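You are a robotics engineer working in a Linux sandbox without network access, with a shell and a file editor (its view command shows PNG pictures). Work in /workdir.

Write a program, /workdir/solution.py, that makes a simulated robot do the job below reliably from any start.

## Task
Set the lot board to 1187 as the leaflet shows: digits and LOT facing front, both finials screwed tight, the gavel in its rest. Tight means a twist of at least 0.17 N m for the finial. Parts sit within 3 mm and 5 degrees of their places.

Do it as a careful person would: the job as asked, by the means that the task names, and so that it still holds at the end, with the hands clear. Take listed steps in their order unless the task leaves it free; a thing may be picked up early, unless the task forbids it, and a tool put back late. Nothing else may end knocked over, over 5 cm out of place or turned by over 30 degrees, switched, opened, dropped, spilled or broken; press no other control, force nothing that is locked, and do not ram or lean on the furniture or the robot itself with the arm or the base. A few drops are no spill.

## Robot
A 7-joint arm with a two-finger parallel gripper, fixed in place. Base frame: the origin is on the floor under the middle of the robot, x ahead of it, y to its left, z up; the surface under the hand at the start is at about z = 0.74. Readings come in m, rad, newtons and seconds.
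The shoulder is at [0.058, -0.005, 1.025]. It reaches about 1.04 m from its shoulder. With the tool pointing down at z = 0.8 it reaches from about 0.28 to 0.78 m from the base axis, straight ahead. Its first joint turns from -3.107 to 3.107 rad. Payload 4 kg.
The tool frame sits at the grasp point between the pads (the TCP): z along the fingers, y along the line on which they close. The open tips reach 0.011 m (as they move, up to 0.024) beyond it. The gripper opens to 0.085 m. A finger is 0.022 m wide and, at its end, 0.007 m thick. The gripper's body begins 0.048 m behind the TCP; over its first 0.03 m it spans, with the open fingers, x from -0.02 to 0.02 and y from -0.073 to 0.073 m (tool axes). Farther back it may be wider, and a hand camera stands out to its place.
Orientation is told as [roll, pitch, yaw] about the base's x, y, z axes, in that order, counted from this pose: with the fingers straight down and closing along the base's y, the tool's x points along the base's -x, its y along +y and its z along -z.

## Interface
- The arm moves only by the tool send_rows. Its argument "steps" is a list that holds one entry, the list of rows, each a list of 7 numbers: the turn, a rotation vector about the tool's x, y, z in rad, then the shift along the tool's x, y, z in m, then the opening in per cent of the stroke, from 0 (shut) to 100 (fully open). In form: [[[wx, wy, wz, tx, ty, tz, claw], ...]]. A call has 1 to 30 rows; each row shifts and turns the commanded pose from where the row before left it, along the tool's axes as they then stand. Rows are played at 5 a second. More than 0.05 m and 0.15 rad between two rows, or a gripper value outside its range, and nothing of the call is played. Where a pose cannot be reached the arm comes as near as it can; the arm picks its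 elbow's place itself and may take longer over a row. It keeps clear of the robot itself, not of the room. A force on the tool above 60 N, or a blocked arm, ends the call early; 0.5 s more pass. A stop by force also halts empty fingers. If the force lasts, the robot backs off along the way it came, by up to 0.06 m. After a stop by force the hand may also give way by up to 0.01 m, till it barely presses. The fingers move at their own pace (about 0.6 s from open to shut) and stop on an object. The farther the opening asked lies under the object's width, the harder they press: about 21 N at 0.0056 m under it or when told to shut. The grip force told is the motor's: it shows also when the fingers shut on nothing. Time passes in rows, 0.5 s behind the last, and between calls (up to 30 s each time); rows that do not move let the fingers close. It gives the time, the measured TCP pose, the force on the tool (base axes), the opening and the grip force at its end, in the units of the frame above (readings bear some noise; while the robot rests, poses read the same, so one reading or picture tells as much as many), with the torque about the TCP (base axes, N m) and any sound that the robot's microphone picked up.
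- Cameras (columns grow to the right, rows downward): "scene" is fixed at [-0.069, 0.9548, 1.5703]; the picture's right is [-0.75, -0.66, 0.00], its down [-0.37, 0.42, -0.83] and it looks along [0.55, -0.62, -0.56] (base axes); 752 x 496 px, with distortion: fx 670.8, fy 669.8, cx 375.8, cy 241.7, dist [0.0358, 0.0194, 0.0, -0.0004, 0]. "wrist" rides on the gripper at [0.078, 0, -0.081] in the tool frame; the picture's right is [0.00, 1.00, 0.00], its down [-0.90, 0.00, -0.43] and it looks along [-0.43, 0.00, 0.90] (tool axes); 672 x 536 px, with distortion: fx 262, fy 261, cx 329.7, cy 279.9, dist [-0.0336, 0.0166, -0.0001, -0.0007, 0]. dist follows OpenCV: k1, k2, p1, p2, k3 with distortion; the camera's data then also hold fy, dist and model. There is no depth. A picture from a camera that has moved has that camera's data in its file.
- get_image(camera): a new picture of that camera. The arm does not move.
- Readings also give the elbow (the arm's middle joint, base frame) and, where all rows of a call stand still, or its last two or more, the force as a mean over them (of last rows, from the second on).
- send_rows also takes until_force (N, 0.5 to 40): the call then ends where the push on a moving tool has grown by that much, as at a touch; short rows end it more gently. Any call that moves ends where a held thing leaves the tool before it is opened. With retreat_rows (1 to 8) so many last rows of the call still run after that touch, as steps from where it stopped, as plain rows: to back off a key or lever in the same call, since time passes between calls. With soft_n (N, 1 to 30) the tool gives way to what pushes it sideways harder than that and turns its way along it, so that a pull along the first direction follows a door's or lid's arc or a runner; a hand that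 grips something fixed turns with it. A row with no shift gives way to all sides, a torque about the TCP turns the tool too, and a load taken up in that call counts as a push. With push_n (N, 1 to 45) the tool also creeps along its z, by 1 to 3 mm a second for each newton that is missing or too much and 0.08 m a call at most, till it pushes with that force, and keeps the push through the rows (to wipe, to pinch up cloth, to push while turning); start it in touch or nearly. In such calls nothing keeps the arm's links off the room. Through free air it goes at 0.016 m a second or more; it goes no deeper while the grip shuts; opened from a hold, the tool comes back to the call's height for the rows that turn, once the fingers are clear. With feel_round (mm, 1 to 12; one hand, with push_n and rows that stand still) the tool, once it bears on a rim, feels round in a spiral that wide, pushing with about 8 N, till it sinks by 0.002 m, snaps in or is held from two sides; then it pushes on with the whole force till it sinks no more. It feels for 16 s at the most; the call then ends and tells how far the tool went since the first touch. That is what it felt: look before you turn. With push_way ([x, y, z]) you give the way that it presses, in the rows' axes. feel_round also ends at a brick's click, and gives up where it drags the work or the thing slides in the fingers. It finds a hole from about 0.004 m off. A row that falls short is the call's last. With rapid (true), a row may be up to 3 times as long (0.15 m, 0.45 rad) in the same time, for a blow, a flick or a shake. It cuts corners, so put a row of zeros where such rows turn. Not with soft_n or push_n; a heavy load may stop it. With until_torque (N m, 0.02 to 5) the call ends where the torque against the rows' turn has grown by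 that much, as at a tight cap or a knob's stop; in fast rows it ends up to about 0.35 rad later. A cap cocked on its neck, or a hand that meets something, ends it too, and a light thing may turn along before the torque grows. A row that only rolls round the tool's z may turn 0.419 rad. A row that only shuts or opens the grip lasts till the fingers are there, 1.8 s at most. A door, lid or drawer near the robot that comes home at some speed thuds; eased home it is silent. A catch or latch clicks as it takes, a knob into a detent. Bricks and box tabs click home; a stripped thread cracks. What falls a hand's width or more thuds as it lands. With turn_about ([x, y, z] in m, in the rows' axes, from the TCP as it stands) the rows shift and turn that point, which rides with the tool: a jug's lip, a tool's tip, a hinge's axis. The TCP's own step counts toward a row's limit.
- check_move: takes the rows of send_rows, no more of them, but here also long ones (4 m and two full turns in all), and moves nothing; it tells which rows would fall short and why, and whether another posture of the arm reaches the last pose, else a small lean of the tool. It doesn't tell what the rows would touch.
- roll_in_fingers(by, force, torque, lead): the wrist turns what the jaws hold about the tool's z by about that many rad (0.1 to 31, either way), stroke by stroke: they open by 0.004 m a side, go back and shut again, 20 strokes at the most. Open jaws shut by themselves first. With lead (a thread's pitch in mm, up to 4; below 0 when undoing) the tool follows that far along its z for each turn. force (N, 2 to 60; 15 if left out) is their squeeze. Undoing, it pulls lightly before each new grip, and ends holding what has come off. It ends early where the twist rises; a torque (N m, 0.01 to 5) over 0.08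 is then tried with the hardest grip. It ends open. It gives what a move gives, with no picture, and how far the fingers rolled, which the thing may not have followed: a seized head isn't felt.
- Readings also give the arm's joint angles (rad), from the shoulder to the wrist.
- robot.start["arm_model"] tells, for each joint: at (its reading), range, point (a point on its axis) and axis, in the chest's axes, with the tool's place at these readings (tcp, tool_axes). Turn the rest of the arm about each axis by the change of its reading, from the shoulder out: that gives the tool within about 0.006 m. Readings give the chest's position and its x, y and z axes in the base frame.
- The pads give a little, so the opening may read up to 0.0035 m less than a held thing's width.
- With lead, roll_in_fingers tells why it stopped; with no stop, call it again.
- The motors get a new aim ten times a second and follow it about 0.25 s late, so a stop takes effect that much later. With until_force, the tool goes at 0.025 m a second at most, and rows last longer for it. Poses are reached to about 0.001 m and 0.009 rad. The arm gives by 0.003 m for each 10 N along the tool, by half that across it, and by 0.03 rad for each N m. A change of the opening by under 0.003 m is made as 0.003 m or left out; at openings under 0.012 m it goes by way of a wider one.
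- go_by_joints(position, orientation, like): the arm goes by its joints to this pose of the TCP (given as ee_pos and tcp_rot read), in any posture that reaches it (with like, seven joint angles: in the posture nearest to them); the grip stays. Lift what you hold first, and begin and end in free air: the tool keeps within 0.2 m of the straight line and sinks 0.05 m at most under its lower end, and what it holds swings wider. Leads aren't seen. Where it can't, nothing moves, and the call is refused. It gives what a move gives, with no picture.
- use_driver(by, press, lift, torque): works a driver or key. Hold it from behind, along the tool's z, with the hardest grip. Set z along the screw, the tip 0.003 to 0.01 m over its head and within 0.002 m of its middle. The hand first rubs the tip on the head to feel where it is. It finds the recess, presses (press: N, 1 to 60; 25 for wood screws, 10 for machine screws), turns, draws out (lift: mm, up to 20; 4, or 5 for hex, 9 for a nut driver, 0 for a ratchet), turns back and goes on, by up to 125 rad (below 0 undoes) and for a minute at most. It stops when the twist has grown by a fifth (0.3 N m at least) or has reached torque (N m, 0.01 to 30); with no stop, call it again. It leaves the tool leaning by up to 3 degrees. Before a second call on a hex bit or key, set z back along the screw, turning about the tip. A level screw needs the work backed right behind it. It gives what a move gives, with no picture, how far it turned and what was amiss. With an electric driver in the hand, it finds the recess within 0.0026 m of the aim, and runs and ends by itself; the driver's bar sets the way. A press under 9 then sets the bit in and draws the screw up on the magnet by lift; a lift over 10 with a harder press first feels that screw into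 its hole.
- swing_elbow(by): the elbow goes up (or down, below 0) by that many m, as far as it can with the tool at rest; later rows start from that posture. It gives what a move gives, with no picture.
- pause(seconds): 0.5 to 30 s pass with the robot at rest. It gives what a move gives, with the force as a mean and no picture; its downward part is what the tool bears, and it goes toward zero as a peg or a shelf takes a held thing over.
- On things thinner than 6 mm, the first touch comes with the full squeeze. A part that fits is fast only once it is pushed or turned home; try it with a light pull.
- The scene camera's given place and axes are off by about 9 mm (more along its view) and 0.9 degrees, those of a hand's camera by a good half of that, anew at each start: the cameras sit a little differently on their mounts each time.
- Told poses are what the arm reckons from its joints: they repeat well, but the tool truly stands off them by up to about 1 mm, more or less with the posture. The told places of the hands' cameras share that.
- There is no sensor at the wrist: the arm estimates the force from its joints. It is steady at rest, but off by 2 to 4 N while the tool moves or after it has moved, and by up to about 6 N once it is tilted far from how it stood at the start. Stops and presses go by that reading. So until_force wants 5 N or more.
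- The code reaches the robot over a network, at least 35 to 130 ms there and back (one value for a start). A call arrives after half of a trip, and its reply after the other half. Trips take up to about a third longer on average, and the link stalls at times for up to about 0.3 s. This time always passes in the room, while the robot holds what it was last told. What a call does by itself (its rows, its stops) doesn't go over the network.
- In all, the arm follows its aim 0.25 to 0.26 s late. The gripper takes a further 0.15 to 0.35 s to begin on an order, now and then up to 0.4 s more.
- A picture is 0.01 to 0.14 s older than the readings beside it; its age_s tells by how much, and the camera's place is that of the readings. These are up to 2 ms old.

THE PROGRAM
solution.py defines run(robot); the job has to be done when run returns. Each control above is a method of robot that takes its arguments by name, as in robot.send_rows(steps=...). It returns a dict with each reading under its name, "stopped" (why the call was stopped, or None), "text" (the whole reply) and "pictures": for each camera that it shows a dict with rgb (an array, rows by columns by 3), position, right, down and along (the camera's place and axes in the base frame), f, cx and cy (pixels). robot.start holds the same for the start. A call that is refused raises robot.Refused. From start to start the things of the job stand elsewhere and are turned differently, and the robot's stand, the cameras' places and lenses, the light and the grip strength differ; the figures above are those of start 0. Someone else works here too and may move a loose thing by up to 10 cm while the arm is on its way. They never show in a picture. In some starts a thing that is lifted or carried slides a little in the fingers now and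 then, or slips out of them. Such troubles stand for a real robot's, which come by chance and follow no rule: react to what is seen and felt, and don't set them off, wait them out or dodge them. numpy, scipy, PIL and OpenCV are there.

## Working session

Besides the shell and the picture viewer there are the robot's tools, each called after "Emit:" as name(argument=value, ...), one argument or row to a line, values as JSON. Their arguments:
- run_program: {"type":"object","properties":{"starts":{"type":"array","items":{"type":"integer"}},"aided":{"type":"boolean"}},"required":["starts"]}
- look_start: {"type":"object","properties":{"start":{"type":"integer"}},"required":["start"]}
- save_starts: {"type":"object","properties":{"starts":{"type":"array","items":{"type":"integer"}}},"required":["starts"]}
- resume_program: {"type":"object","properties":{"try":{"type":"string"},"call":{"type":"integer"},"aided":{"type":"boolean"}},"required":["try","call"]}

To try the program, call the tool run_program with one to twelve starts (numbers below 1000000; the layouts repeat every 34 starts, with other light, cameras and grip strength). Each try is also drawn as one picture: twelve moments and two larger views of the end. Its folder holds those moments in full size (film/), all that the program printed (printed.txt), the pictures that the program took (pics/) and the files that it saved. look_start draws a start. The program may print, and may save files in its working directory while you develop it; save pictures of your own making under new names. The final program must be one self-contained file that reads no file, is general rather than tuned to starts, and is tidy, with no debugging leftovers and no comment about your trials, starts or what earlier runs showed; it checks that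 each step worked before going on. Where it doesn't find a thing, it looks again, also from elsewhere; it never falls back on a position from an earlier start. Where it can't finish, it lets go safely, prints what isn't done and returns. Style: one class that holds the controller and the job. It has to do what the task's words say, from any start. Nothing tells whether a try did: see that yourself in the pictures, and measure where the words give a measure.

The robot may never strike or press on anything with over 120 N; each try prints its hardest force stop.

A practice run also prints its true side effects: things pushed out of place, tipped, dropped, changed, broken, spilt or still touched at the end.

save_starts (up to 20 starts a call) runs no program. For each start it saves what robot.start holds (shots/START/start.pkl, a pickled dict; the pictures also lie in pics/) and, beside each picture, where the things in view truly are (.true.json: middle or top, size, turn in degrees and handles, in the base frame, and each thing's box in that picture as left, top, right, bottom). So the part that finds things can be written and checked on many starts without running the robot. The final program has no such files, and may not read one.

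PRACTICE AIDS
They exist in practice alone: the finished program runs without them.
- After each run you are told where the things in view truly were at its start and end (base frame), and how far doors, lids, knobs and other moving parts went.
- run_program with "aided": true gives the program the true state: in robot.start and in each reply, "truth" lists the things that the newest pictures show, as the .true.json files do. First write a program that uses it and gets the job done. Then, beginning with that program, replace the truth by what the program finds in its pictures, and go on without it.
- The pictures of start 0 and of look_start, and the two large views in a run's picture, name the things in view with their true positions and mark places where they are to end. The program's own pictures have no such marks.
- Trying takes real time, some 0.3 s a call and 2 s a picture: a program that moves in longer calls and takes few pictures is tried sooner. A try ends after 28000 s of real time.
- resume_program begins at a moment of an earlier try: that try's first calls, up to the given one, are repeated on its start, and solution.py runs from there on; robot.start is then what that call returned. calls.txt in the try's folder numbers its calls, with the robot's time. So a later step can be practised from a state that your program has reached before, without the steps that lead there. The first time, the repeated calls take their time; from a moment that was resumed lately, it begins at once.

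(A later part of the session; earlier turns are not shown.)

```bash
cd /workdir && cat src/e_job.py
```

```text
# The job.

TWIST, LEAST_TWIST = 0.3, 0.185  # N m
THREAD, PITCH = 0.006, 0.001
WIDE_OPEN, SHUT = 0.085, 0.001
LAST_LOOK = 0.055  # How far before a grasp the part is seen for the last time.
HOVER = 0.02  # How far above its guides a held part is lined up.
DRAG = 0.035  # How far a part that can't be gripped is drawn aside.
PATIENCE = 14  # How often a step is begun anew.
HOME = np.array([0.48, 0.1, 1.09, -QUARTER, 0, 0])
HOME_JOINTS = [0.25, 0.3, 0, 1.4, 0, 1.45, 1.35]
SURVEYS = [  # Two tours over the table: distances from the shoulder, and bearings.
    ((0.43, 0.43, 0.6, 0.6, 0.6, 0.6, 0.6, 0.43, 0.43), (0.35, 0.8, 0.85, 0.55, 0.2, -0.15, -0.5, -0.55, -0.1)),
    ((0.43, 0.43, 0.55, 0.61, 0.61, 0.61, 0.61, 0.55, 0.43), (0.15, 0.6, 0.95, 0.7, 0.38, 0.03, -0.3, -0.7, -0.3)),
]
CAMERA_SLACK = np.array([0.004, 0.004, 0.007, 0.008, 0.008, 0.008])
BOARD_SLACK = np.array([0.003, 0.003, 0.0007, 1e-5, 1e-5, 0.01])
SEAT_SLACK = np.array([0.0004, 0.0004, 0.006, 0.01, 0.01, 0.01])


def changes(slides, tilts, slack, doubt):
    """Ways in which a part may have moved in the fingers; the rarer, the more they are doubted."""
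    return [Record(slide=slide, tilt=tilt, slack=np.array(slack), doubt=doubt + 6 * slide)
            for slide, tilt in itertools.product(slides, tilts)]


SLIDES = (changes((0, 0.003, 0.006, 0.009, 0.012, 0.016), [0], (0.0005, 0.001, 0.0008, 0.01, 0.005, 0.01), 0.02)
          + changes((0.018, 0.021, 0.024), (0.04, -0.04), (0.0015, 0.001, 0.001, 0.01, 0.02, 0.01), 0.04))
SWINGS = changes((0, 0.008), (0, 0.07, -0.07, 0.15, -0.15, 0.3, -0.3), (0.003, 0.0003, 0.003, 0.005, 0.1, 0.02), 0.12)


class Setback(Exception):
    """Something went otherwise than planned, so the job takes stock before it goes on."""


def task(name, kind, seat, entry, engaged, play=4, digit=None):
    """One part's step: its seat on the board, the height over the seat at which it meets its
    guides, the height under which it may be let go, and how far off it may seem at the end (mm)."""
    return Record(name=name, kind=kind, digit=digit, seat=frame(np.array(seat) * MM), entry=entry * MM,
                  engaged=engaged * MM, play=play * MM, done=False, tried=[], rounds=0)


class LotBoardJob:
    """Moves the arm, keeps track of the things on the table and works through the leaflet."""

    def __init__(self, robot):
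        self.robot = robot
        self.reading = robot.start
        self.stance = self.told_stance()
        self.opening = WIDE_OPEN
        self.mounts = []  # The hand camera's told place on the tool, from each picture.
        self.fault = np.eye(4)  # The step from there to its true place.
        self.things = []
        self.last_seen = {}
        self.mat = None
        self.board = None
        self.held = None
        self.caution = 1.0  # The share of its margins that the hand keeps.
        self.steps = [task(f"tile {k + 1} of {NUMBER}", "tile", (ROW, y, 59), 40, 12, digit=digit)
                      for k, (y, digit) in enumerate(zip(SLOTS, NUMBER))]
        self.steps.append(task("header rail", "rail", (ROW, 0, 110), 41, 8))
        self.steps += [task(f"{side} finial", "finial", (ROW, y, 138), 5, 2.2)
                       for side, y in zip(("left", "right"), STUDS)]
        self.steps.append(task("gavel", "gavel", (-28.2, 85, 41.4), 13, 11, play=2.3))

    # Moving.

    def tool(self):
        turn = Rotation.from_euler("xyz", self.reading["tcp_rot"]).as_rotvec()
        return frame(self.reading["ee_pos"], turn) @ DOWN

    def told_stance(self):
        """The stance from the readings; the last joint tells how many turns its yaw has."""
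        tool = self.tool()
        return stance_of(tool, np.arctan2(tool[1, 3], tool[0, 3]) + self.reading["joint angles"][-1] - np.pi)

    def move(self, goal, step=0.04, turn=0.12, **stops):
        """Goes straight to a stance and tells whether it got there."""
        way = between(self.stance, goal, step, turn)
        poses = [pose_of(stance) for stance in way]
        rows = [[*map(float, turn_of(change)), *map(float, change[:3, 3]), self.opening / WIDE_OPEN * 100]
                for change in (inverse(a) @ b for a, b in zip(poses, poses[1:]))]
        for first in range(0, len(rows), 30):
            self.reading = self.robot.send_rows(steps=[rows[first:first + 30]], **stops)
            self.stance = way[min(first + 30, len(rows))]
            reached = stance_of(self.tool(), self.stance[3])
            off, twisted = length((reached - self.stance).reshape(2, 3))
            if self.reading["stopped"] or off > 0.002 or twisted > 0.015:
                self.stance = reached
            self.check_grip()
            if self.reading["stopped"] or off > 0.008 or twisted > 0.06:
                return False
        return True

    def go(self, pose, **how):
        return self.move(stance_of(pose, self.stance[3]), **how)

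    def set_fingers(self, opening):
        if opening != self.opening:
            self.opening = opening
            self.reading = self.robot.send_rows(steps=[[[0, 0, 0, 0, 0, 0, opening / WIDE_OPEN * 100]]])

    def check_grip(self):
        if self.held and self.reading["gripper_width"] < self.held.width - 0.004:
            self.last_seen[self.held.part.kind], self.held = self.tool() @ self.held.grip, None
            raise Setback("the part slipped out of the fingers")

    def go_home(self):
        """Brings the arm over the table in its usual posture, elbow up."""
        if self.stance[2] < 1.0:
            self.move(self.raised(self.stance, 0.24))
        self.reading = self.robot.go_by_joints(position=HOME[:3].tolist(), orientation=[0, 0, HOME[3]],
                                               like=HOME_JOINTS)
        self.stance = self.told_stance()

    def mind_elbow(self):
        """The elbow wanders sideways as the arm works; this brings it up again."""
        tool = self.tool()
        sideways = np.cross(Z, tool[:3, 3] - WRIST * tool[:3, 2] - SHOULDER)
        if abs((self.reading["elbow"] - SHOULDER) @ sideways) > 0.07 * length(sideways):
            self.reading = self.robot.swing_elbow(by=0.2)

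    # Planning moves.

    def others(self, item=None):
        return [other for other in self.things if other is not item]

    def body(self, tool, opening=None):
        """Points on the hand and on what it holds, with the distance that each should keep."""
        points, margin = hand_skin(round(opening or self.reading["gripper_width"], 3))
        if self.held and opening is None:
            extra = carry(self.held.grip, part_skin(self.held.part.kind))
            points, margin = np.vstack([points, extra]), np.append(margin, np.full(len(extra), 0.004))
        return carry(tool, points), margin * self.caution

    def room(self, tool, opening=None, apart_from=None):
        """What the hand has to spare at a pose, beyond its margins. Walls and other people's work
        begin just past the mat's back and sides."""
        points, margin = self.body(tool, opening)
        gap = clearance(points, self.others(apart_from))
        if self.mat is not None:
            inside = np.column_stack([self.mat[1] - points[:, :2], points[:, 1] - self.mat[0, 1]])
            gap = np.minimum(gap, inside.min(1) + 0.015)
        return (gap - margin).min()

    def raised(self, stance, height):
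        """The stance lifted till all is this high over the table, and drawn in or out to stay in reach."""
        stance = stance.copy()
        stance[2] += max(0, TABLE + height - self.body(pose_of(stance))[0][:, 2].min())
        for _ in range(30):
            arm = posture(pose_of(stance))
            stance[:2] *= 0.985 if arm.stretch > 0.722 else 1.02 if arm.lean < 0.18 else 1
        return stance

    def routes(self, goal):
        """The usual ways to a stance: straight, over the top, and round by the front."""
        start = self.stance
        if length(goal[:2] - start[:2]) < 0.05 and length(goal[3:] - start[3:]) < 0.3:
            yield [start, goal]
        for height in (0.06, 0.09, 0.12, 0.15, 0.19, 0.24, 0.3):
            yield [start, self.raised(start, height), self.raised(goal, height), goal]
        for height in (0.19, 0.3):
            first, last = self.raised(start, height), self.raised(goal, height)
            front = [np.r_[0.47, stance[1] * 0.6, stance[2], stance[3], 0, 0] for stance in (first, last)]
            yield [start, first, *(self.raised(stance, height) for stance in front), last, goal]

    def route_to(self, pose):
        """A way to a pose that is in reach and clear of all known things."""
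        def is_clear(stance):
            tool = pose_of(stance)
            needed = min(0.012, *(spare + 0.12 * length(place - stance[:2]) for place, spare in ends))
            return in_reach(tool, -0.005) and self.room(tool) >= needed

        goal = stance_of(pose)
        ends = [(end[:2, 3], min(self.room(end), 0.004) - 0.002) for end in (pose_of(self.stance), pose)]
        for route in self.routes(goal):
            if all(is_open(*leg, is_clear) for leg in zip(route, route[1:])):
                return route
        lifted = [clear_part(end, self.raised(end, 0.1), is_clear)[-1] for end in (self.stance, goal)]
        route = detour(*lifted, is_clear)
        if not route:
            raise Setback("there is no clear way for the hand")
        return [*route, goal]

    def travel(self, pose):
        self.mind_elbow()
        for stance in self.route_to(pose):
            if not np.allclose(stance, self.stance, 0, 1e-4) and not self.move(stance, 0.03 if self.held else 0.04):
                raise Setback("the arm was stopped on its way")

    # Looking.

    def look(self):
        picture = self.robot.get_image(camera="wrist")["pictures"]["wrist"]
        mount = inverse(self.tool()) @ camera_pose(picture)
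        self.mounts.append([*mount[:3, 3], *turn_of(mount)])
        mount = frame(*np.median(self.mounts, 0).reshape(2, 3))
        return make_view(picture, mount, self.fault, self.reading["gripper_width"])

    def viewpoint(self, target, way, yaws, distances):
        """A pose from which the camera, lying that way from the target, has it in plain view."""
        mount = frame(*np.median(self.mounts, 0).reshape(2, 3))
        outward = np.cross(target * (1, 1, 0), Z)[:2] / length(target[:2])
        for distance, lean, yaw in itertools.product(distances, (0, 0.3, 0.55), yaws):
            tool = pose_of(np.r_[0, 0, 0, yaw, lean * outward])
            tool[:3, 3] = target + distance * way - carry(tool, mount[:3, 3])
            across, down, _ = (seen := carry(inverse(tool @ mount), target)) / seen[2]
            if abs(across) < 0.75 and -0.75 < down < 0.02 and in_reach(tool, 0.004) and self.room(tool) > 0.012:
                return tool
        return None

    def look_around(self, part, count):
        """Pictures of a part from close by and from different sides, its front first."""
        target, views, used = part.pose[:3, 3], [], []
        front = np.arctan2(-part.pose[1, 0], -part.pose[0, 0]) if part.kind in ("tile", "rail") else np.pi
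        for slope, bearing in itertools.product((0.55, 0.3, 0.1), front + np.array([0, 3.1, 1, -1, 2, -2])):
            way = direction(slope, bearing)
            line = target + np.outer(np.arange(0.03, 0.2, 0.004), way)
            if len(views) < count and all(way @ other < 0.94 for other in used) \
                    and clearance(line, self.others(part)).min() > 0.008:
                tool = self.viewpoint(target, way, (-1.57, -0.9, -2.3), (0.2, 0.25, 0.31))
                if tool is not None:
                    self.travel(tool)
                    views.append(self.look())
                    used.append(way)
        return views

    def survey(self, round_):
        """Pictures of the whole table; each round takes them from other places."""
        views = []
        sides = (-0.29, 0.46) if self.mat is None else self.mat[:, 1] + (0.15, -0.15)
        for radius, bearing in zip(*SURVEYS[round_ % 2]):
            place = SHOULDER + radius * direction(QUARTER, bearing) + Z * 0.06
            place[1] = np.clip(place[1], *sides)
            self.travel(pose_of(np.r_[place, bearing - QUARTER * (1 + round_ % 3 / 2), 0, 0]))
            views.append(self.look())
        return views

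    def calibrate(self, views):
        """Finds the camera's true place on the hand from pictures of the board."""
        middle = carry(self.board.pose, (0.01, 0, 0.04))
        self.fault = self.fault @ fit(self.board, views, [], ON_TABLE, 12, camera_slack=CAMERA_SLACK)
        self.things += search("leaflet", views, self.mat, self.things)
        for yaw in (-0.45, -1.57, -2.6, -3.7, -4.7):
            way = np.array([-0.2 * np.cos(yaw) - 0.1, -0.2 * np.sin(yaw), 1])
            tool = self.viewpoint(middle, way / length(way), (yaw,), (0.27, 0.32))
            if tool is not None:
                self.travel(tool)
                views.append(self.look())
        others = self.others(self.board)
        self.fault = self.fault @ fit(self.board, views, others, ON_TABLE, 5, camera_slack=CAMERA_SLACK)

    def refit_board(self, views, others):
        trust, pose = best_fit("board", [self.board.pose], views, others, BOARD_SLACK, 5)
        if trust < 0.3:
            raise Setback("the board is not where it was")
        self.place_board(pose)

    def over_seat(self, seat, height, shares):
        """The poses of a part at some shares of a height over its seat."""
        return [shifted(self.board.pose @ seat, Z * height * share) for share in shares]

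    def place_board(self, pose):
        self.board.pose = pose
        for item in self.things:
            if item.seat is not None:
                item.pose = pose @ item.seat

    def forget(self, item):
        """Strikes a thing from the known ones, with the piece of holder that it stood in."""
        self.last_seen[item.kind] = item.pose
        self.things = [other for other in self.things if length(other.pose[:3, 3] - item.pose[:3, 3]) > 0.005]

    def take_stock(self, round_):
        """Surveys the table, forgets what is no longer there and searches for what is missing."""
        self.set_fingers(WIDE_OPEN)
        views = self.survey(round_)
        if self.mat is None:
            self.mat = find_mat(views)
            if self.mat is None:
                raise Setback("the mat is not to be seen")
        for item in [item for item in self.things if item.kind in STOCK and item.seat is None]:
            trust, pose = best_fit(item.kind, [item.pose], views, self.others(item), ON_TABLE, 4)
            if trust < 0.35:
                self.forget(item)
            elif item is self.board:
                self.place_board(pose)
        if not any(item is self.board for item in self.things):
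            found = search("board", views, self.mat, [item for item in self.things if item.kind == "leaflet"])
            if not found:
                raise Setback("the board is not to be seen")
< truncated lines 294-432 >
...ne:
                return plan
        return None

    def plan(self, part, step):
        """Wide margins round the hand come before narrow ones, unless they have been tried."""
        wide, narrow = (0.018, 0.01), (0.01, 0.007)
        to_seat, to_rest = self.plan_to_seat, self.plan_to_rest
        out_of_corner = functools.partial(to_rest, ways=ODD_GRASPS)
        second_best = [(to_rest, wide, 1.0), (to_seat, narrow, 0.5)][::-1 if step.tried else 1]
        last_resorts = [(to_rest, narrow, 0.5), *((out_of_corner, narrow, caution) for caution in (1.0, 0.5, 0.2))]
        for planner, gaps, caution in [(to_seat, wide, 1.0), *second_best, *last_resorts]:
            self.caution = caution
            plan = planner(part, step, gaps)
            if plan:
                return plan
        return None

    def plan_drag(self, part, turn):
        """A pose with the shut fingertips on top of a part, and a stroke that draws it into the open.
        The best strokes take turns."""
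        def crowding(stroke):
            space = np.mean([clearance(points + stroke * share, self.others(part), 0) for share in (0.3, 1)])
            return 0.2 * length((summit(points) + stroke)[:2] - (0.5, 0)) - space

        points, tools, headings = carry(part.pose, part_skin(part.kind)), [], np.arange(12) * np.pi / 6
        for yaw, lean, heading in itertools.product(headings, (0.001, 0.25, 0.5, 0.75), headings):
            tool = pose_of(np.r_[0, 0, 0, yaw, lean * direction(QUARTER, heading)[:2]])
            tools.append(shifted(tool, summit(points) + summit(-carry(tool, hand_skin(SHUT)[0]))))
        strokes = sorted((DRAG * direction(QUARTER, heading) for heading in headings), key=crowding)[:3]
        for stroke, tool in itertools.product(np.roll(strokes, -turn, 0), sorted(tools, key=awkwardness)):
            if all(in_reach(pose, 0.003) and self.room(pose, SHUT, part) >= 0
                   for pose in (shifted(tool, by) for by in (Z * 0.03, 0 * Z, stroke / 2, stroke - Z * 0.005))):
                return tool, stroke
        raise Setback(f"there is no way to get at the {part.kind}")

    # Handling parts.

    def pick(self, part, plan):
        """Grips a part, after a last look at it from just before the grasp."""
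        way, part.pose = plan.way, plan.pose
        self.set_fingers(way.width + plan.gap)
        self.travel(backed(part.pose @ way.tool, LAST_LOOK))
        view, others = self.look(), self.others(part)
        trust, pose = best_fit(part.kind, [part.pose], [view], others, ON_TABLE * 0.3, 10)
        if trust < 0.35 or length(pose[:3, 3] - part.pose[:3, 3]) > 0.006:
            self.forget(part)
            raise Setback(f"the {part.kind} has moved")
        part.pose = best_fit(part.kind, [part.pose], [view, *part.views], others, ON_TABLE * 0.3, 3)[1]
        tool = part.pose @ way.tool
        self.go(backed(tool, 0.035))
        if not self.go(tool, step=0.004, until_force=9):
            self.go(backed(tool, LAST_LOOK), step=0.01)
            raise Setback(f"the fingers met something beside the {part.kind}")
        self.set_fingers(0)
        self.things = self.others(part)
        if abs(self.reading["gripper_width"] - way.width) > 0.004:
            self.let_go(way.width + plan.gap)
            raise Setback(f"the fingers missed the {part.kind}")
        self.held = Record(part=part, width=way.width, grip=inverse(way.tool), taken=inverse(self.tool()) @ part.pose)

    def lift(self, gap):
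        start, held = pose_of(self.stance), self.held
        if not self.go(shifted(start, Z * 0.04), step=0.005, until_force=20):
            self.go(start, step=0.005, until_force=30)
            self.let_go(held.width + gap)
            raise Setback(f"the {held.part.kind} is stuck")

    def measure_grip(self, view):
        """Finds how the part sits in the fingers: it may have slid or swung since it was taken."""
        tool, part = view.hand.pose, self.held.part
        across = np.cross(tool[:3, 1], Z) / length(np.cross(tool[:3, 1], Z))
        axes, results = np.column_stack([across, tool[:3, 1], np.cross(across, tool[:3, 1])]), []
        for group in (SLIDES, SWINGS):
            for change in group:
                start = shifted(tool @ frame(turn=Y * change.tilt) @ self.held.taken, -Z * change.slide)
                trial = thing(part.kind, start)
                fit(trial, [view], self.things, change.slack, 8, axes)
                results.append((belief(trial, [view], self.things) - change.doubt, trial.pose))
            trust, pose = max(results, key=lambda result: result[0])
            if trust > 0.45:
                break
        if trust < 0.2:
            raise Setback(f"the {part.kind} can't be made out in the fingers")
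        part.pose, self.held.grip = pose, inverse(tool) @ pose

    def let_go(self, opening):
        """Opens the fingers and draws them back along their length."""
        self.held = None
        self.set_fingers(opening)
        self.go(backed(pose_of(self.stance), LAST_LOOK), step=0.01)

    def put_down(self, rest):
        """Sets the held part on the table, at this pose."""
        part, width = self.held.part, self.held.width
        self.travel(shifted(rest, Z * 0.035) @ inverse(self.held.grip))
        try:
            self.measure_grip(self.look())
        except Setback as setback:
            print(f"Putting it down by touch: {setback}.")
        tool = rest @ inverse(self.held.grip)
        self.go(shifted(tool, Z * 0.012), step=0.01, until_force=9)
        self.go(shifted(tool, -Z * 0.0005), step=0.0015, until_force=6)
        self.let_go(width + 0.012)
        part.pose = rest
        self.things.append(part)

    def drag(self, part, turn):
        """Draws a part that lies too close to something into the open, by a light press on its top."""
        tool, stroke = self.plan_drag(part, turn)
        self.set_fingers(0)
        self.travel(shifted(tool, Z * 0.02))
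        self.forget(part)
        self.go(shifted(tool, -Z * 0.003), step=0.002, until_force=5)
        self.go(shifted(self.tool(), stroke), step=0.004, push_n=6, push_way=(-tool[2, :3]).tolist(), soft_n=10)
        self.go(shifted(self.tool(), Z * 0.04), step=0.008, until_force=15)

    def line_up(self, step, seat):
        """Brings the held part right over its seat, a little above its guides."""
        part = self.held.part
        for _ in range(3):
            view = self.look()
            self.measure_grip(view)
            self.refit_board([view], [part, *self.others(self.board)])
            aim = shifted(self.board.pose @ seat, Z * (step.entry + 0.004)) @ inverse(self.held.grip)
            if self.room(aim, self.held.width) < -0.004:
                raise Setback(f"the {step.name} sits askew in the fingers")
            if length(turn_of(inverse(aim) @ view.hand.pose)) < 0.04:
                break
            self.go(shifted(aim, Z * HOVER), step=0.008, turn=0.05, until_force=9)
        for height in (0.004, 0):
            error = stance_of(shifted(aim, Z * height), self.stance[3]) - stance_of(self.tool(), self.stance[3])
            self.move(self.stance + error, step=0.006, turn=0.05, until_force=9)

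    def off_seat(self, seat):
        """The held part's pose as seen from a seat."""
        return inverse(self.board.pose @ seat) @ self.tool() @ self.held.grip

    def is_in(self, step, seat):
        return self.off_seat(seat)[2, 3] < step.engaged

    def is_caught(self, step, seat):
        """Whether the part that has just been gripped hangs at the top of its guides."""
        off = self.off_seat(seat)
        return length(off[:2, 3]) < 0.005 and step.engaged < off[2, 3] < step.entry and length(turn_of(off)) < 0.15

    def feel_in(self, step, seat):
        """Lets the held part, which bears on a rim, feel round for the way in; tells whether it found it."""
        for _ in range(3):
            self.reading = self.robot.send_rows(steps=[[[0] * 7] * 3], push_n=7, feel_round=3,
                                                push_way=(-self.tool()[2, :3]).tolist())
            self.stance = stance_of(self.tool(), self.stance[3])
            self.check_grip()
            if self.is_in(step, seat):
                return True
        return False

    def insert(self, step, seat):
        """Lowers the held part into its seat."""
        self.travel(shifted(self.board.pose @ seat, Z * (step.entry + 0.004 + HOVER)) @ inverse(self.held.grip))
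        for _ in range(3):
            self.line_up(step, seat)
            top = self.stance[2] + HOVER
            down = self.stance - np.r_[Z * (step.entry + 0.004), 0, 0, 0]
            smooth = self.move(down, step=0.001 if step.entry < 0.02 else 0.002, until_force=8)
            if smooth and self.is_in(step, seat) or self.feel_in(step, seat):
                return
            self.move(np.r_[self.stance[:2], top, self.stance[3:]], step=0.005)
        raise Setback(f"the {step.name} won't go in")

    def inspect(self, step, part, seat):
        """Looks at a part that should be in its seat, and from more sides if it seems not to be."""
        views = [self.look()]
        self.things.append(part)
        part.pose = self.board.pose @ seat
        self.refit_board(views, self.others(self.board))
        slack = ANY_WAY / 2 if part.kind == "gavel" else SEAT_SLACK
        for more in {"gavel": (2,), "rail": (1, 2)}.get(part.kind, (0, 2)):
            views += self.look_around(part, more)
            starts = self.over_seat(seat, step.entry, (0, 0.25, 0.5))
            trust, part.pose = best_fit(part.kind, starts, views, self.others(part), slack, 6)
            if part.kind == "rail":
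                read_rail(part, views, self.others(part))
            if trust > 0.3 and self.is_home(part, step):
                return
        self.forget(part)
        raise Setback(f"the {step.name} is not in its seat")

    def tighten(self, step, part):
        """Screws a finial down from where it sits on its stud."""
        def height():
            return part.pose[2, 3] - (self.board.pose @ seat)[2, 3]

        way, seat = GRASPS["finial"][0], shifted(step.seat, -Z * THREAD)
        left = np.clip(height(), 0, THREAD)
        tool = shifted(self.board.pose @ seat, Z * left) @ way.tool
        self.set_fingers(way.width + 0.012)
        self.travel(backed(tool, 0.035))
        if not self.go(tool, step=0.004, until_force=9):
            self.go(backed(tool, LAST_LOOK), step=0.01)
            raise Setback(f"the fingers met something beside the {step.name}")
        tight = self.screw(2 * np.pi * (left / PITCH + 0.7))
        self.let_go(way.width + 0.016)
        self.move(stance_of(backed(tool, LAST_LOOK)))
        self.things = self.others(part)
        self.inspect(step, part, seat)
        if not tight or height() > THREAD / 2:
            raise Setback(f"the {step.name} is not tight")

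    def screw(self, angle):
        """Runs a finial down with a light grip and pulls it tight; tells whether it took the twist.
        Fingers too weak for the full twist slip round it, and then it has to bear the least one."""
        for _ in range(6):
            if angle > 1:
                self.roll(min(angle, 20), 15, LEAST_TWIST)
                angle = 0 if self.reading["stopped"] else angle - self.reading["fingers rolled"]
        return self.roll(4, 60, TWIST) or any(self.roll(1, 60, LEAST_TWIST) for _ in range(4))

    def roll(self, angle, grip, twist):
        self.reading = self.robot.roll_in_fingers(by=float(angle), force=grip, torque=twist, lead=PITCH / MM)
        self.stance, self.opening = self.told_stance(), self.reading["gripper_width"]
        return "torque asked for" in self.reading["text"]

    def bring(self, step):
        """Gets a step's part into its seat, by way of the table if it must be taken anew."""
        for _ in range(8):
            part = self.choose(step)
            if self.fits(part, step) and self.is_home(part, step):
                return part
            plan = self.plan(part, step)
            if plan is None:
                if not holder_under(part.kind, part.pose):
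                    self.drag(part, len(step.tried))
                step.tried.append(None)
                raise Setback(f"the {step.name} lay where it couldn't be gripped")
            step.tried.append(plan.way)
            self.pick(part, plan)
            if plan.seat is None:
                self.lift(plan.gap)
                self.put_down(plan.rest)
                continue
            if not (self.is_caught(step, plan.seat) and self.feel_in(step, plan.seat)):
                self.lift(plan.gap)
                self.insert(step, plan.seat)
            self.let_go(self.held.width + 0.012)
            self.inspect(step, part, plan.seat)
            return part
        raise Setback(f"the {step.name} can't be taken the right way")

    def carry_out(self, step):
        part = self.bring(step)
        if step.kind == "finial":
            self.tighten(step, part)
        part.seat, step.done = inverse(self.board.pose) @ part.pose, True

    def free_hand(self):
        """Puts down what the hand still holds: upright if it can, else as it hangs, and if there
        is no way to a free place, on what is right under it."""
        if self.held:
            part, way = self.held.part, Record(tool=inverse(self.held.grip), width=self.held.width)
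            for turn in (*STAGES[part.kind][0], attitude(self.tool() @ self.held.grip)):
                rest = self.find_rest(part, turn, way)
                if rest is not None and (self.attempt(self.put_down, rest) or not self.held):
                    return
            self.move(self.stance - np.r_[Z * 0.4, 0, 0, 0], step=0.005, until_force=6)
            self.let_go(self.held.width + 0.012)

    def attempt(self, action, *arguments):
        """Runs an action and tells whether it went through."""
        try:
            action(*arguments)
        except (Setback, self.robot.Refused) as setback:
            print(f"Setback: {setback}.")
            return False
        return True

    def work(self, round_):
        """Takes stock and goes on with the steps that are left."""
        self.free_hand()
        if round_ % 3 == 0 or not in_reach(self.tool(), -0.005):
            self.go_home()
        self.take_stock(round_)
        for step in self.steps:
            if not step.done:
                self.carry_out(step)
                print(f"Done: {step.name}.")

    def run(self):
        for round_ in itertools.count():
            step = next((step for step in self.steps if not step.done), None)
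            if step is None or step.rounds >= PATIENCE:
                break
            step.rounds += 1
            self.attempt(self.work, round_)
        self.attempt(self.free_hand)
        self.attempt(self.go_home)
        for step in self.steps:
            if not step.done:
                print(f"Not done: {step.name}.")


def run(robot):
    LotBoardJob(robot).run()
```

```bash
cd /workdir && cat src/d_planning.py; cat dev/lab.py; ls -d tries/* 2>/dev/null | tail -5; ls runs/034_start13 | head
```

```text
# The arm's reach and the hand's room. A stance is [x, y, z, yaw, lean about x, lean about y].

DOWN = frame(turn=np.pi * Y)
SHOULDER = np.array([0.06, 0, 1.025])
UPPER_ARM, FOREARM, WRIST = 0.42, 0.3145, 0.3095


def pose_of(stance):
    return frame(stance[:3], (*stance[4:], 0)) @ frame(turn=Z * stance[3]) @ DOWN


def posture(pose):
    """How the arm holds a pose with its elbow up: how far it is stretched, the upper arm's lean,
    the wrist's bend, the downward part of that, and the hand's roll, which the last joint allows
    from -2 pi to 0. Where the wrist is nearly straight the elbow takes a share of the roll."""
    arm = pose[:3, 3] - WRIST * pose[:3, 2] - SHOULDER
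    stretch, bearing = length(arm), np.arctan2(arm[1], arm[0])
    along = (stretch ** 2 + UPPER_ARM ** 2 - FOREARM ** 2) / (2 * stretch)
    lean = np.arccos(arm[2] / stretch) - np.arccos(min(1, along / UPPER_ARM))
    forearm = arm - UPPER_ARM * direction(lean, bearing)
    slope = np.arccos(forearm[2] / length(forearm))
    bend = np.arccos(direction(slope, bearing) @ pose[:3, 2])
    ahead = direction(slope - max(0, 0.7 - bend), bearing) @ pose[:3, :3]
    return Record(stretch=stretch, lean=lean, bend=bend, droop=direction(slope + QUARTER, bearing) @ pose[:3, 2],
                  roll=-(np.arctan2(ahead[1], -ahead[0]) % (2 * np.pi)))


def in_reach(pose, spare=0.0):
    arm = posture(pose)
    return (0.3 < arm.stretch < 0.726 - spare and min(arm.lean, arm.droop) > 0.1 + 10 * spare and arm.bend < 1.97
            and abs(arm.roll + np.pi) < np.pi - 0.3 - 20 * spare)


def stance_of(pose, near=None):
    """Of the yaws that differ by whole turns this takes the one nearest to near, or else the
    one that the last joint allows."""
    axis = np.cross(pose[:3, 2], Z)
    lean = axis / np.sinc(np.arccos(np.clip(-pose[2, 2], -1, 1)) / np.pi)
    upright = frame(turn=-lean) @ pose @ DOWN
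    yaw = np.arctan2(upright[1, 0], upright[0, 0])
    if near is None:
        near = np.arctan2(pose[1, 3], pose[0, 3]) + posture(pose).roll
    return np.array([*pose[:3, 3], near + (yaw - near + np.pi) % (2 * np.pi) - np.pi, *lean[:2]])


def between(start, end, step, turn):
    """Stances on the way from start to end, both included."""
    gap = end - start
    count = max(length(gap[:3]) / step, (abs(gap[3]) + length(gap[4:])) / turn, 1)
    return np.linspace(start, end, int(np.ceil(count)) + 1)


def clear_part(start, end, is_clear):
    """The stances on the straight way from start to end, as far as they are clear."""
    return [start, *itertools.takewhile(is_clear, between(start, end, 0.015, 0.08)[1:])]


def is_open(start, end, is_clear):
    return np.allclose(clear_part(start, end, is_clear)[-1], end, 0, 1e-4)


def detour(start, goal, is_clear):
    """A clear way between two stances, or None. A tree of ways grows from either end till they meet."""
    def grow(tree, aim):
        way = min(tree, key=lambda way: length((way[-1] - aim) * (1, 1, 1, 0.15, 0.3, 0.3)))
        ahead = clear_part(way[-1], aim, is_clear)
        tree += [[*way, stance] for stance in ahead[:0:-4]]
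        return [*way, ahead[-1]]

    random, trees = np.random.default_rng(0), [[[start]], [[goal]]]
    for side in (0, 1) * 300:
        aim = start + random.uniform(-0.3, 1.3, 6).clip(0, 1) * (goal - start)
        aim[4:] *= random.random()
        aim += random.normal((-0.05, 0, 0.07, 0, 0, 0), (0.08, 0.08, 0.08, 0.4, 0.15, 0.15))
        there = grow(trees[side], aim)
        back = grow(trees[1 - side], there[-1])
        if np.allclose(there[-1], back[-1]):
            rest, way = (there + back[::-1])[::1 - 2 * side], [start]
            while len(rest) > 1:
                skip = next((k for k in range(len(rest) - 1, 1, -1) if is_open(rest[0], rest[k], is_clear)), 1)
                rest = rest[skip:]
                way.append(rest[0])
            return way
    return None


def backed(pose, distance):
    return pose @ frame(-Z * distance)


def skin(solids, spacing):
    """Points that cover the surface of solids."""
    points = [part.points for part in solids]
    for part in solids:
        for corners in part.points[ConvexHull(part.points).simplices]:
            count = int(length(corners - np.roll(corners, 1, 0)).max() / spacing * 1.5) + 2
            a, b = np.tril_indices(count)
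            points.append(np.column_stack([count - 1 - a, a - b, b]) / (count - 1) @ corners)
    points = np.vstack(points)
    return points[np.unique(np.round(points / spacing), axis=0, return_index=True)[1]]


@functools.cache
def hand_skin(opening):
    """Points on the hand, and the distance that each should keep from things."""
    parts = hand_model(opening)
    points = np.vstack([skin(parts[k:k + 2], 0.005) for k in (0, 3)]
                       + [skin([parts[2], parts[5]], 0.009), skin(parts[6:], 0.016)])
    return points, np.interp(-points[:, 2], (0.015, 0.09), (0.003, 0.012))


@functools.cache
def part_skin(kind):
    return skin(MODELS[kind], 0.006)


def clearance(points, things, floor=TABLE):
    """How far points keep from the table and from things; at most 0.04."""
    gap = np.minimum(points[:, 2] - floor + 0.0015, 0.04)
    for item in things:
        local = carry(inverse(item.pose), points)
        low, high = bounds(item.kind)
        near = np.flatnonzero(((local > low - 0.04) & (local < high + 0.04)).all(1))
        if len(near):
            gap[near] = np.minimum(gap[near], depth_in(item.solids, local[near]))
    return gap


@functools.cache
def bounds(kind):
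    points = np.vstack([part.points for part in MODELS[kind]])
    return points.min(0), points.max(0)


# Grasps: the tool's pose in the part's frame.

def grasps(across, width, cost, slanted_tips, turns=(0 * X,), price=1 / 15):
    """Grasps that close along across, either way round. For each of the slanted tips (slant, x, y,
    z) the wrist stands over the part's z, turned by slant degrees about the closing line, and
    the fingertips are at x, y, z (mm). All are repeated for each of the turns. Each degree of slant
    adds price to the cost."""
    ways = []
    for turn, (slant, *tip), side in itertools.product(turns, slanted_tips, (1, -1)):
        pose = frame(np.array(tip) * MM, across * np.radians(slant))
        pose[:3, :3] = pose[:3, :3] @ np.column_stack([np.cross(Z, side * across), side * across, -Z])
        ways.append(Record(tool=frame(turn=turn) @ backed(pose, fingertip(width * MM) * MM), width=width * MM,
                           cost=cost + price * abs(slant)))
    return ways


def mirrored(slanted_tips):
    """The slanted tips, and those from the opposite side."""
    return sorted({(side * slant, side * x, side * y, z) for slant, x, y, z in slanted_tips for side in (1, -1)})


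def reaching(points, slants, depths):
    """Slanted tips, for closing along x, that reach past points (y, z) by the depths."""
    return [(slant, 0, y + depth * np.sin(np.radians(slant)), z - depth * np.cos(np.radians(slant)))
            for (y, z), slant, depth in itertools.product(points, slants, depths)]


UPSIDE_DOWN = 8
ALL_ROUND = range(-180, 180, 15)


def tile_grasps():
    """By the faces or by the long edges, from the top or from the bottom."""
    faces = [(slant, 0, slant / 10, 7 + slant / 10) for slant in range(0, 33, 8)]
    faces += [(45, 0, 0, 10), (60, 0, 0, 10), (90, 0, 0, 0)]
    edges = [(0, 0, 0, 14), (45, 4.5, 0, 14), (60, 2.5, 0, 14), (90, -3, 0, 0)]
    ways = []
    for turn, cost in ((0 * X, 0), (np.pi * Y, UPSIDE_DOWN)):
        ways += grasps(X, 10, cost, mirrored(faces), [turn]) + grasps(Y, 46, cost + 3, mirrored(edges), [turn])
    return ways


def rail_grasps():
    """From the top and beside the middle, so that the camera sees a stud; or at the middle from any side."""
    ways = []
    for y, z, cost in ((30, -8, 0), (55, -8, 1), (30, 2, 1.2), (55, 2, 2.2)):
        ways += grasps(X, 26, cost, mirrored([(slant, 0, y, z) for slant in range(-24, 25, 12)]))
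    for width, quarters, cost in ((26, 0, 2), (30, 1, 5), (30, -1, 5), (26, 2, UPSIDE_DOWN)):
        ways += grasps(X, width, cost, mirrored([(0, 0, 0, -8), (45, 0, 0, -3)]), [quarters * QUARTER * Y])
    return ways


def gavel_grasps():
    """By the neck, best with the hand leaning away from the row of tiles."""
    leans = ((-14, 9, 0), (-16, 8.4, 0.1), (-19, 7.5, 0.3), (-10, 10, 0.6), (-26, 5, 1),
             (0, 11, 2), (19, 7.5, 3), (45, 3, 4), (-45, 3, 4))
    return [way for lean, depth, cost in leans
            for way in grasps(X, 11, cost, [(0, 0, -38, -depth), (0, 0, -48, 1 - depth)], [np.radians(lean) * Y])]


def finial_grasps():
    """By the collar; the first way is from straight above."""
    tips = [(0, 0, 0, -4.5), (12, 0, 4, -2.3), (24, 0, 6, 0), (45, 0, 2, -2), (55, 0, 3.5, 2),
            (65, 0, 5, 4), (78, 0, 7.5, 5.5), (90, 0, 9.7, 6), (102, 0, 7.5, 0), (114, 0, 5.3, -2)]
    return grasps(X, 23.5, 0, tips) + grasps(X, 23.5, 3, [(slant, 0, 3.5, 2) for slant in (78, 90, 102)])


def odd_grasps():
    """Grasps that serve only to get a fallen part out of a tight corner."""
    tile = grasps(X, 10, 0, reaching(itertools.product((-14, 14), (-26, 0, 26)), ALL_ROUND, [4]), price=0)
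    tile += grasps(X, 46, 0, reaching([(0, z) for z in range(-26, 27, 13)], ALL_ROUND, (3, -1)), [QUARTER * Z], 0)
    tile += grasps(X, 70, 1, reaching([(y, 0) for y in (-14, 0, 14)], ALL_ROUND, (3, -1)), [QUARTER * Y], 0)
    rail = []
    for y, (width, quarters) in itertools.product((0, 30, 55, 85, 115), ((26, (0, 2)), (30, (1, -1)))):
        tips = mirrored(reaching([(y, 0)], range(-45, 46, 15), (8, -2)))
        rail += grasps(X, width, y / 20, tips, np.outer(quarters, QUARTER * Y))
    gavel = grasps(X, 66, 0, reaching([(0, 0)], range(-30, 31, 15), (10, 4)))
    for y, width in ((-48, 11), (-75, 12), (-110, 13)):
        tips = reaching([(y, 0)], range(-30, 31, 15), [4])
        gavel += grasps(X, width, -y / 30, tips, np.outer(range(-4, 5), 0.4 * Y))
    finial = grasps(X, 23.5, 0, reaching([(0, 0)], range(0, 181, 15), (4, 1)), price=0)
    finial += grasps(X, 32, 1, [(slant, -9, 7, 0) for slant in range(60, 121, 15)], [QUARTER * Y], 0)
    return {"tile": tile, "rail": rail, "gavel": gavel, "finial": finial}


GRASPS = {"tile": tile_grasps(), "rail": rail_grasps(), "gavel": gavel_grasps(), "finial": finial_grasps()}
ODD_GRASPS = odd_grasps()

# How a part may be put down to be taken anew: first upright or nearly so; then in ways from
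# which it can be stood upright, or from which it settles by itself.
STAGES = {
    "tile": ([0 * X], [QUARTER * X, -QUARTER * X, QUARTER * Y, -QUARTER * Y]),
    "rail": ([0 * X], [QUARTER * X, -QUARTER * X]),
    "gavel": ([0.055 * X], [0.5 * Y, -0.5 * Y, 0.8 * Y, -0.8 * Y]),
    "finial": ([0 * X, -0.2 * X, -0.4 * X, -0.55 * X], []),
}


def likenesses(kind, pose):
    """The poses that mean the same: a finial is alike all round, the gavel either way up."""
    if kind != "finial":
        return [pose, pose @ FLIPS[3]] if kind == "gavel" else [pose]
    if abs(pose[2, 2]) > 0.8:
        return [pose @ frame(turn=Z * k * np.pi / 6) for k in range(12)]
    level = np.arctan2(pose[2, 0], -pose[2, 1])
    return [pose @ frame(turn=Z * (level + roll)) for roll in (0, 0.15, -0.15, 0.3, -0.3)]


def summit(points):
    """The middle of the highest points."""
    return points[points[:, 2] > points[:, 2].max() - 0.002].mean(0)


def awkwardness(tool):
    stance, arm = stance_of(tool), posture(tool)
    return (0.3 * abs(stance[3] + np.pi / 2) + length(stance[4:]) + 2 * abs(tool[2, 1])
            + 20 * max(0, arm.stretch - 0.7) + 5 * max(0, 0.4 - arm.bend))
import sys,pickle,glob,time,json; import numpy as np, cv2
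import types
def build(files):
    return ''.join(open('/workdir/src/'+f).read() for f in files)
import os
S=types.ModuleType('S'); exec(compile(build(sorted(f for f in os.listdir('/workdir/src') if f.endswith('.py'))),'core','exec'),S.__dict__)
globals().update({k:v for k,v in S.__dict__.items() if not k.startswith('__')})
np.set_printoptions(precision=2,suppress=True,linewidth=170)
R0=np.diag([-1.,1,-1])
def toolpose(r):
    T=np.eye(4); T[:3,:3]=Rotation.from_euler('xyz',r['tcp_rot']).as_matrix()@R0; T[:3,3]=r['ee_pos']; return T
def mount_of(s):
    r=pickle.load(open(f'/workdir/shots/{s%34}/start.pkl','rb')); return inverse(toolpose(r))@camera_pose(r['pictures']['wrist'])
MOUNT=frame((.077,0,-.081),np.radians([-19.99,-19.99,88.37]))
def lv(f,fault=np.eye(4),w=None):
    r=pickle.load(open(f,'rb'))
    if w is None: w=r.get('reading',r).get('gripper_width',0.085)
    v=make_view(r['pictures']['wrist'],MOUNT,fault,w); v.truth=r.get('truth'); return v
def overlay(v,items,others=(),k=2,box=None,gam=0.7,hand=False,pad=15):
    P=[]
    for it in items:
        pts,n,t=outline(v,it,[o for o in [*items,*others] if o is not it])
        if len(pts):
            px=project(v,carry(it.pose,pts))[0]; off,cl=find_edges(v,px,n,t,2); P+=[(p,c*(abs(o)<1.2)) for p,c,o in zip(px,cl,off)]
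    if box=='auto':
        a=np.array([p for p,c in P]) if P else np.array([[300,250.]]); box=(*np.maximum(a.min(0)-pad,0).astype(int),*np.minimum(a.max(0)+pad,(672,536)).astype(int))
    x0,y0,x1,y1=box or (0,0,672,536)
    if k>50: k=max(1,min(14,k/max(x1-x0,y1-y0)))
    im=cv2.resize((255*(v.rgb[y0:y1,x0:x1,::-1]/255)**gam).astype(np.uint8),None,fx=k,fy=k,interpolation=cv2.INTER_CUBIC)
    f=lambda p:tuple(np.round((p-(x0,y0)+0.5)*k-0.5).astype(int).tolist())
    for p,c in P: cv2.circle(im,f(p),1,(0,255,0) if c>0.3 else (255,0,255),-1)
    if hand:
        for s in v.hand.solids:
            for e in s.ends:
                q,d=project(v,carry(v.hand.pose,e))
                if d.min()>0.01: cv2.line(im,f(q[0]),f(q[1]),(255,255,0),1)
    return im
def sheet(ims,n,f='/tmp/v/a.jpg'):
    h=max(i.shape[0] for i in ims);w=max(i.shape[1] for i in ims)
    ims=[np.pad(i,((0,h-i.shape[0]+3),(0,w-i.shape[1]+3),(0,0))) for i in ims]
    while len(ims)%n: ims.append(ims[0]*0)
    cv2.imwrite(f,np.vstack([np.hstack(ims[i:i+n]) for i in range(0,len(ims),n)]),[1,90])
def six(T): return np.r_[T[:3,3]*1000,np.degrees(turn_of(T))]
LAY=pickle.load(open('/workdir/dev/layouts.pkl','rb'))
def tr(s,name): return [t for t in LAY[s%34] if name in t['name']]
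FLAT=np.array([.02,.02,1e-5,1e-5,1e-5,.2]); CAM=np.array([.004]*3+[.008]*3)
def shapefit(make,par,jobs,sig=None,cam=True,spans=(4,3,2,2),verbose=True):
    """make(par)->list of (points_mm,tint); jobs: list of dict(item,views,others,slack). Camera fault per job."""
    from scipy.optimize import least_squares
    keys=list(par); x0=np.array([par[k] for k in keys],float); x=x0.copy(); sig=np.array([(sig or {}).get(k,3.) for k in keys])
    for span in spans:
        parts=make(dict(zip(keys,x))); solids=[solid(p,t) for p,t in parts]; M=[]
        for ji,j in enumerate(jobs):
            it=j['item']; it.solids=solids
            for v in j['views']:
                pts,n,t=outline(v,it,j.get('others',[]))
                if not len(pts): continue
                px=project(v,carry(it.pose,pts))[0]; off,cl=find_edges(v,px,n,t,span); q=px+n*off[:,None]
                own=np.argmin([abs((pts@s.planes[:,:3].T+s.planes[:,3]).max(1))+(t!=s.tint) for s in solids],0)
                for k in set(own):
                    m=(own==k)&(cl>0.2)
                    if m.any(): M.append((ji,v,k,q[m],np.sqrt(cl[m])))
        nj=len(jobs); per=12 if cam else 6
        def res(y):
            P=[np.asarray(p,float)*MM for p,t in make(dict(zip(keys,y)))]; o=[]; e=y[len(keys):].reshape(nj,per)
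            T=[frame(j['item'].pose[:3,3]+a[:3]*MM,a[3:6]*.01)@shifted(j['item'].pose,-j['item'].pose[:3,3]) for j,a in zip(jobs,e)]
            C=[frame(a[6:9]*MM,a[9:]*.01) if cam else np.eye(4) for a in e]; cache={}
            for ji,v,k,q,w in M:
                if (ji,id(v)) not in cache: cache[ji,id(v)]=inverse(v.camera@C[ji])@T[ji]
                s=carry(cache[ji,id(v)],P[k]); px=s[:,:2]/np.maximum(s[:,2:],.005)*v.focus+v.centre
                eq=ConvexHull(px).equations; o.append((q@eq[:,:2].T+eq[:,2]).max(1)*w)
            return np.concatenate(o),T,C
        y=np.r_[x,np.zeros(nj*per)]; S_=np.r_[sig,np.concatenate([np.r_[j['slack'][:3]/MM,j['slack'][3:]*100,[5]*3+[1]*3][:per] for j in jobs])]; y0=np.r_[x0,np.zeros(nj*per)]
        r=res(y)[0]; J=np.array([(res(y+0.02*d)[0]-r)/0.02 for d in np.eye(len(y))]).T; dy=0*y
        for tol in (span*.6,span*.4,span*.25,span*.2,span*.2):
            w=1/(1+((r+J@dy)/tol)**2)**2; dy=np.linalg.solve(J.T@(J*w[:,None])+np.diag(S_**-2.),-J.T@(r*w)-(y-y0)/S_**2)
        y+=dy; x=y[:len(keys)]; r,T,C=res(y)
        for j,t,c in zip(jobs,T,C):
            j['item'].pose=t; j['fault']=j.get('fault',np.eye(4))@c
            for v in j['views']: v.camera=v.camera@c
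        if verbose: print(span,len(r),np.median(abs(r)).round(3))
    sd=np.sqrt(np.diag(np.linalg.inv(J.T@(J*w[:,None])+np.diag(S_**-2.))))
    print(', '.join(f'{k} {a:.2f}±{b:.2f}' for k,a,b in zip(keys,x,sd)))
    solids=[solid(p,t) for p,t in make(dict(zip(keys,x)))]
    for j in jobs: j['item'].solids=solids
    return dict(zip(keys,x))

KIND={'lot board':'board','header rail':'rail','finial':'finial','gavel':'gavel','tile holder':'holder','leaflet':'leaflet'}
def from_truth(t):
    n=t['name']; k='tile' if n.startswith('number') else KIND.get(n)
    if not k: return None
    T=frame(t['centre'],(0,0,np.radians(t['yaw']+90)))
    if k in('board','holder'): T[2,3]=TABLE
    if k=='leaflet': T[2,3]=TABLE; T=T@frame((-.0965,0,0))
    if k=='gavel': T=T@frame((0,.0905,0.004),(0.04,0,0))
    if k=='finial': T=T@frame(turn=(np.radians(t['tilt']),0,0))@frame((0,0,-.009))
    a=thing(k,T); a.name=n; return a
def scene(T): return [x for x in map(from_truth,T) if x]
def replies(run):
    f=open(f'/workdir/runs/{run}/replies.pkl','rb'); R=[('start',pickle.load(f))]
    while True:
        try: R.append(pickle.load(f))
        except EOFError: return R
def fault_of(run):
    import re
    l=[l for l in open(f'/workdir/runs/{run}/log.txt') if l.startswith('calibrated')]
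    if not l: return np.eye(4)
    a=np.array(re.findall(r'\[(.*?)\]',l[0])[0].split(),float); return frame(a[:3]*MM,np.radians(a[3:]))
def rview(R,n,fault=np.eye(4)):
    d=R[n][1]; p=dict(d['pictures']['wrist']); p['rgb']=cv2.imdecode(p['rgb'],1)
    w=next(r[1]['gripper_width'] for r in R[n::-1] if isinstance(r[1],dict) and 'gripper_width' in r[1])
    v=make_view(p,MOUNT,fault,w); v.truth=d.get('truth'); v.n=n; return v
def rviews(R,a,b,fault=np.eye(4)): return [rview(R,n,fault) for n in range(a,min(b+1,len(R))) if R[n][0]=='get_image']
def tintim(v): return np.dstack([v.tints[WHITE],np.maximum(v.tints[BRASS],v.tints[WOOD]//2),v.tints[RED]])
calls.txt
film
film.png
log.txt
pics
printed.txt
replies.pkl
solution.py
```

```bash
cd /workdir && sed -n 292,436p src/e_job.py; sed -n 549,558p runs/034_start13/calls.txt | cut -c1-300; cat runs/034_start13/printed.txt | tail -20
```

```text
            if not found:
                raise Setback("the board is not to be seen")
            first_time, self.board = self.board is None, found[0]
            self.things.append(self.board)
            self.place_board(self.board.pose)
            if first_time:
                self.calibrate(views)
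        step = next(step for step in self.steps if not step.done)
        for kind in STOCK:
            hints = self.over_seat(step.seat, step.entry, (0, 0.4, 0.8)) if kind == step.kind else []
            hints += [self.last_seen.pop(kind)] if kind in self.last_seen else []
            found = search(kind, views, self.mat, self.things, hints)
            self.things += found
            for item in found:
                self.read(item, views)

    def read(self, part, views):
        if part.kind == "tile":
            read_tile(part, views, self.others(part))
        elif part.kind == "rail":
            read_rail(part, views, self.others(part))

    def study(self, part):
        """Makes sure from close by how a part lies and which way it faces."""
        views, others = self.look_around(part, 2), self.others(part)
        trust, pose = refit(part.kind, part.pose, views, others)
        if views and trust < 0.65:
            views = self.look_around(part, 4)
            fits = [refit(part.kind, start, views, others) for start in (pose, *search_near(part, views, others))]
            trust, pose = max(fits, key=lambda result: result[0])
        if trust < 0.35:
            self.forget(part)
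            raise Setback(f"the {part.kind} is not where it was")
        part.pose, part.views = pose, views
        self.read(part, views)

    def fits(self, part, step):
        """Whether a part is known to be right for a step, and which way it faces."""
        return part.digit == step.digit and (part.kind != "rail" or part.clarity > 0.2)

    def choose(self, step):
        """The part for a step, seen afresh. That may be one that has fallen on its face."""
        seat = (self.board.pose @ step.seat)[:3, 3]
        loose = [item for item in self.things if item.kind == step.kind and item.seat is None]
        loose.sort(key=lambda item: (item.digit != step.digit, item.clarity * (item.digit != step.digit),
                                     length(item.pose[:3, 3] - seat) > 0.02, length(item.pose[:2, 3])))
        for part in loose:
            self.study(part)
            if self.fits(part, step) or part.digit is None and not holder_under(part.kind, part.pose):
                return part
        raise Setback(f"the {step.name} is not to be seen")

    def is_home(self, part, step):
        """Whether a part sits in a step's seat; a finial need only be on its stud."""
        for pose in likenesses(part.kind, part.pose):
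            off = inverse(self.board.pose @ step.seat) @ pose
            if part.kind == "finial":
                return length(off[:2, 3]) < 0.005 and off[2, 3] < 0.005
            if length(off[:3, 3]) < step.play and length(turn_of(off)) < 0.06:
                return True
        return False

    # Planning grasps.

    def can_work(self, tool, width, gap, part):
        """Whether the hand can come to a pose, close there, and leave again."""
        return all(in_reach(pose, 0.003) for pose in (tool, backed(tool, LAST_LOOK), shifted(tool, Z * 0.04))) \
            and all(self.room(pose, opening, part) >= 0 for pose, opening in (
                (tool, width), (tool, width + gap), (backed(tool, 0.025), width + gap),
                (backed(tool, LAST_LOOK), width + gap), (shifted(tool, Z * 0.03), width)))

    def free_spots(self, part):
        """Places on the table in front of the robot that lie well apart, the roomiest first."""
        spots = grid((0.38, -0.34), (0.63, 0.4), 0.03).reshape(-1, 2)
        spots = spots[on_mat(self.mat, spots, spots, 0.08)]
        taken = np.vstack([carry(item.pose, part_skin(item.kind)[::7])[:, :2] for item in self.others(part)])
        space = np.array([length(taken - spot).min() for spot in spots])
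        chosen = []
        for spot in spots[np.argsort(0.15 * length(spots - (0.46, 0)) - space.clip(None, 0.13))]:
            if len(chosen) < 12 and all(length(spot - other) > 0.055 for other in chosen):
                chosen.append(spot)
        return chosen

    def find_rest(self, part, turn, way):
        """A pose at which the part, turned like this and held this way, can be put down and is
        easily taken again."""
        def is_free(pose):
            shadow = carry(pose, part_skin(part.kind)) * (1, 1, 0) + Z * (TABLE + 0.022)
            return (on_mat(self.mat, shadow[:, :2], shadow[:, :2], 0.03).all()
                    and clearance(shadow, self.others(part)).min() > 0.02
                    and self.can_work(pose @ way.tool, way.width, 0.01, part))

        def outlook(pose):
            return next((plan.way.cost for plan in self.holds(part, pose, [0.018])), 20)

        rest = resting(part.kind, turn)
        points, margin = self.body(rest @ way.tool, way.width + 0.01)
        if (rest @ way.tool)[2, 2] > -0.5 or (clearance(points, []) < margin).any():
            return None
        options = [Record(pose=pose, cost=0.25 * rank + awkwardness(pose @ way.tool))
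                   for rank, spot in enumerate(self.free_spots(part))
                   for pose in (frame((*spot, 0), Z * k * np.pi / 6) @ rest for k in range(12))]
        best, least = None, np.inf
        for option in sorted(options, key=lambda option: option.cost):
            if option.cost < least - 0.5 and is_free(option.pose):
                cost = option.cost + outlook(option.pose)
                if cost < least:
                    best, least = option.pose, cost
        return best

    def holds(self, part, pose, gaps, tried=(), ways=GRASPS):
        """The ways to take the part at this pose, each with the gap to leave between it and the
        open fingers; the easiest and least tried first."""
        options = [(way, like) for way in ways[part.kind] for like in likenesses(part.kind, pose)
                   if (like @ way.tool)[2, 2] < -0.45]
        options.sort(key=lambda option: option[0].cost + awkwardness(option[1] @ option[0].tool)
                     + 0.4 * sum(way is option[0] for way in tried))
        return (Record(way=way, pose=like, gap=gap, seat=None, rest=None) for gap in gaps for way, like in options
                if way.width + gap <= WIDE_OPEN and self.can_work(like @ way.tool, way.width, gap, part))

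    def plan_to_seat(self, part, step, gaps):
        """A way to take the part by which it can be put into its seat."""
        seats = [seat for seat in self.holds(part, self.board.pose @ step.seat, [0.01])
                 if (seat.pose @ seat.way.tool)[2, 2] < -0.82
                 and in_reach(shifted(seat.pose @ seat.way.tool, Z * (step.entry + 0.004 + HOVER)))]
        for plan in self.holds(part, part.pose, gaps, step.tried):
            for seat in seats:
                if seat.way is plan.way and self.fits(part, step):
                    plan.seat = inverse(self.board.pose) @ seat.pose
                    return plan
        return None

    def plan_to_rest(self, part, step, gaps, ways=GRASPS):
        """A way to take the part and a place on the table where it can then be taken better."""
        plans = list(itertools.islice(self.holds(part, part.pose, gaps, step.tried, ways), 60))
        upright, halfway = STAGES[part.kind]
        tries = [(plan, turn) for turns in (*zip(upright), halfway) for plan in plans for turn in turns]
        tries += [(plan, attitude(plan.pose, squared)) for squared in (True, False) for plan in plans]
        for plan, turn in tries:
            plan.rest = self.find_rest(part, turn, plan.way)
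            if plan.rest is not None:
                return plan
        return None

    def plan(self, part, step):
549 976.5 s send_rows
550 977.3 s send_rows
551 977.4 s get_image
552 982.0 s send_rows
553 984.2 s send_rows
554 985.1 s send_rows
555 985.2 s get_image
556 986.8 s send_rows
557 989.3 s go_by_joints
558 991.2 s send_rows
Setback: the part slipped out of the fingers.
Done: tile 1 of 1187.
Done: tile 2 of 1187.
Done: tile 3 of 1187.
Done: tile 4 of 1187.
Setback: the header rail lay where it couldn't be gripped.
Setback: the part slipped out of the fingers.
Done: header rail.
Setback: the part slipped out of the fingers.
Setback: the left finial lay where it couldn't be gripped.
Done: left finial.
Setback: the right finial lay where it couldn't be gripped.
Done: right finial.
Setback: the gavel lay where it couldn't be gripped.
Setback: the part slipped out of the fingers.
Setback: the gavel has moved.
Done: gavel.
```

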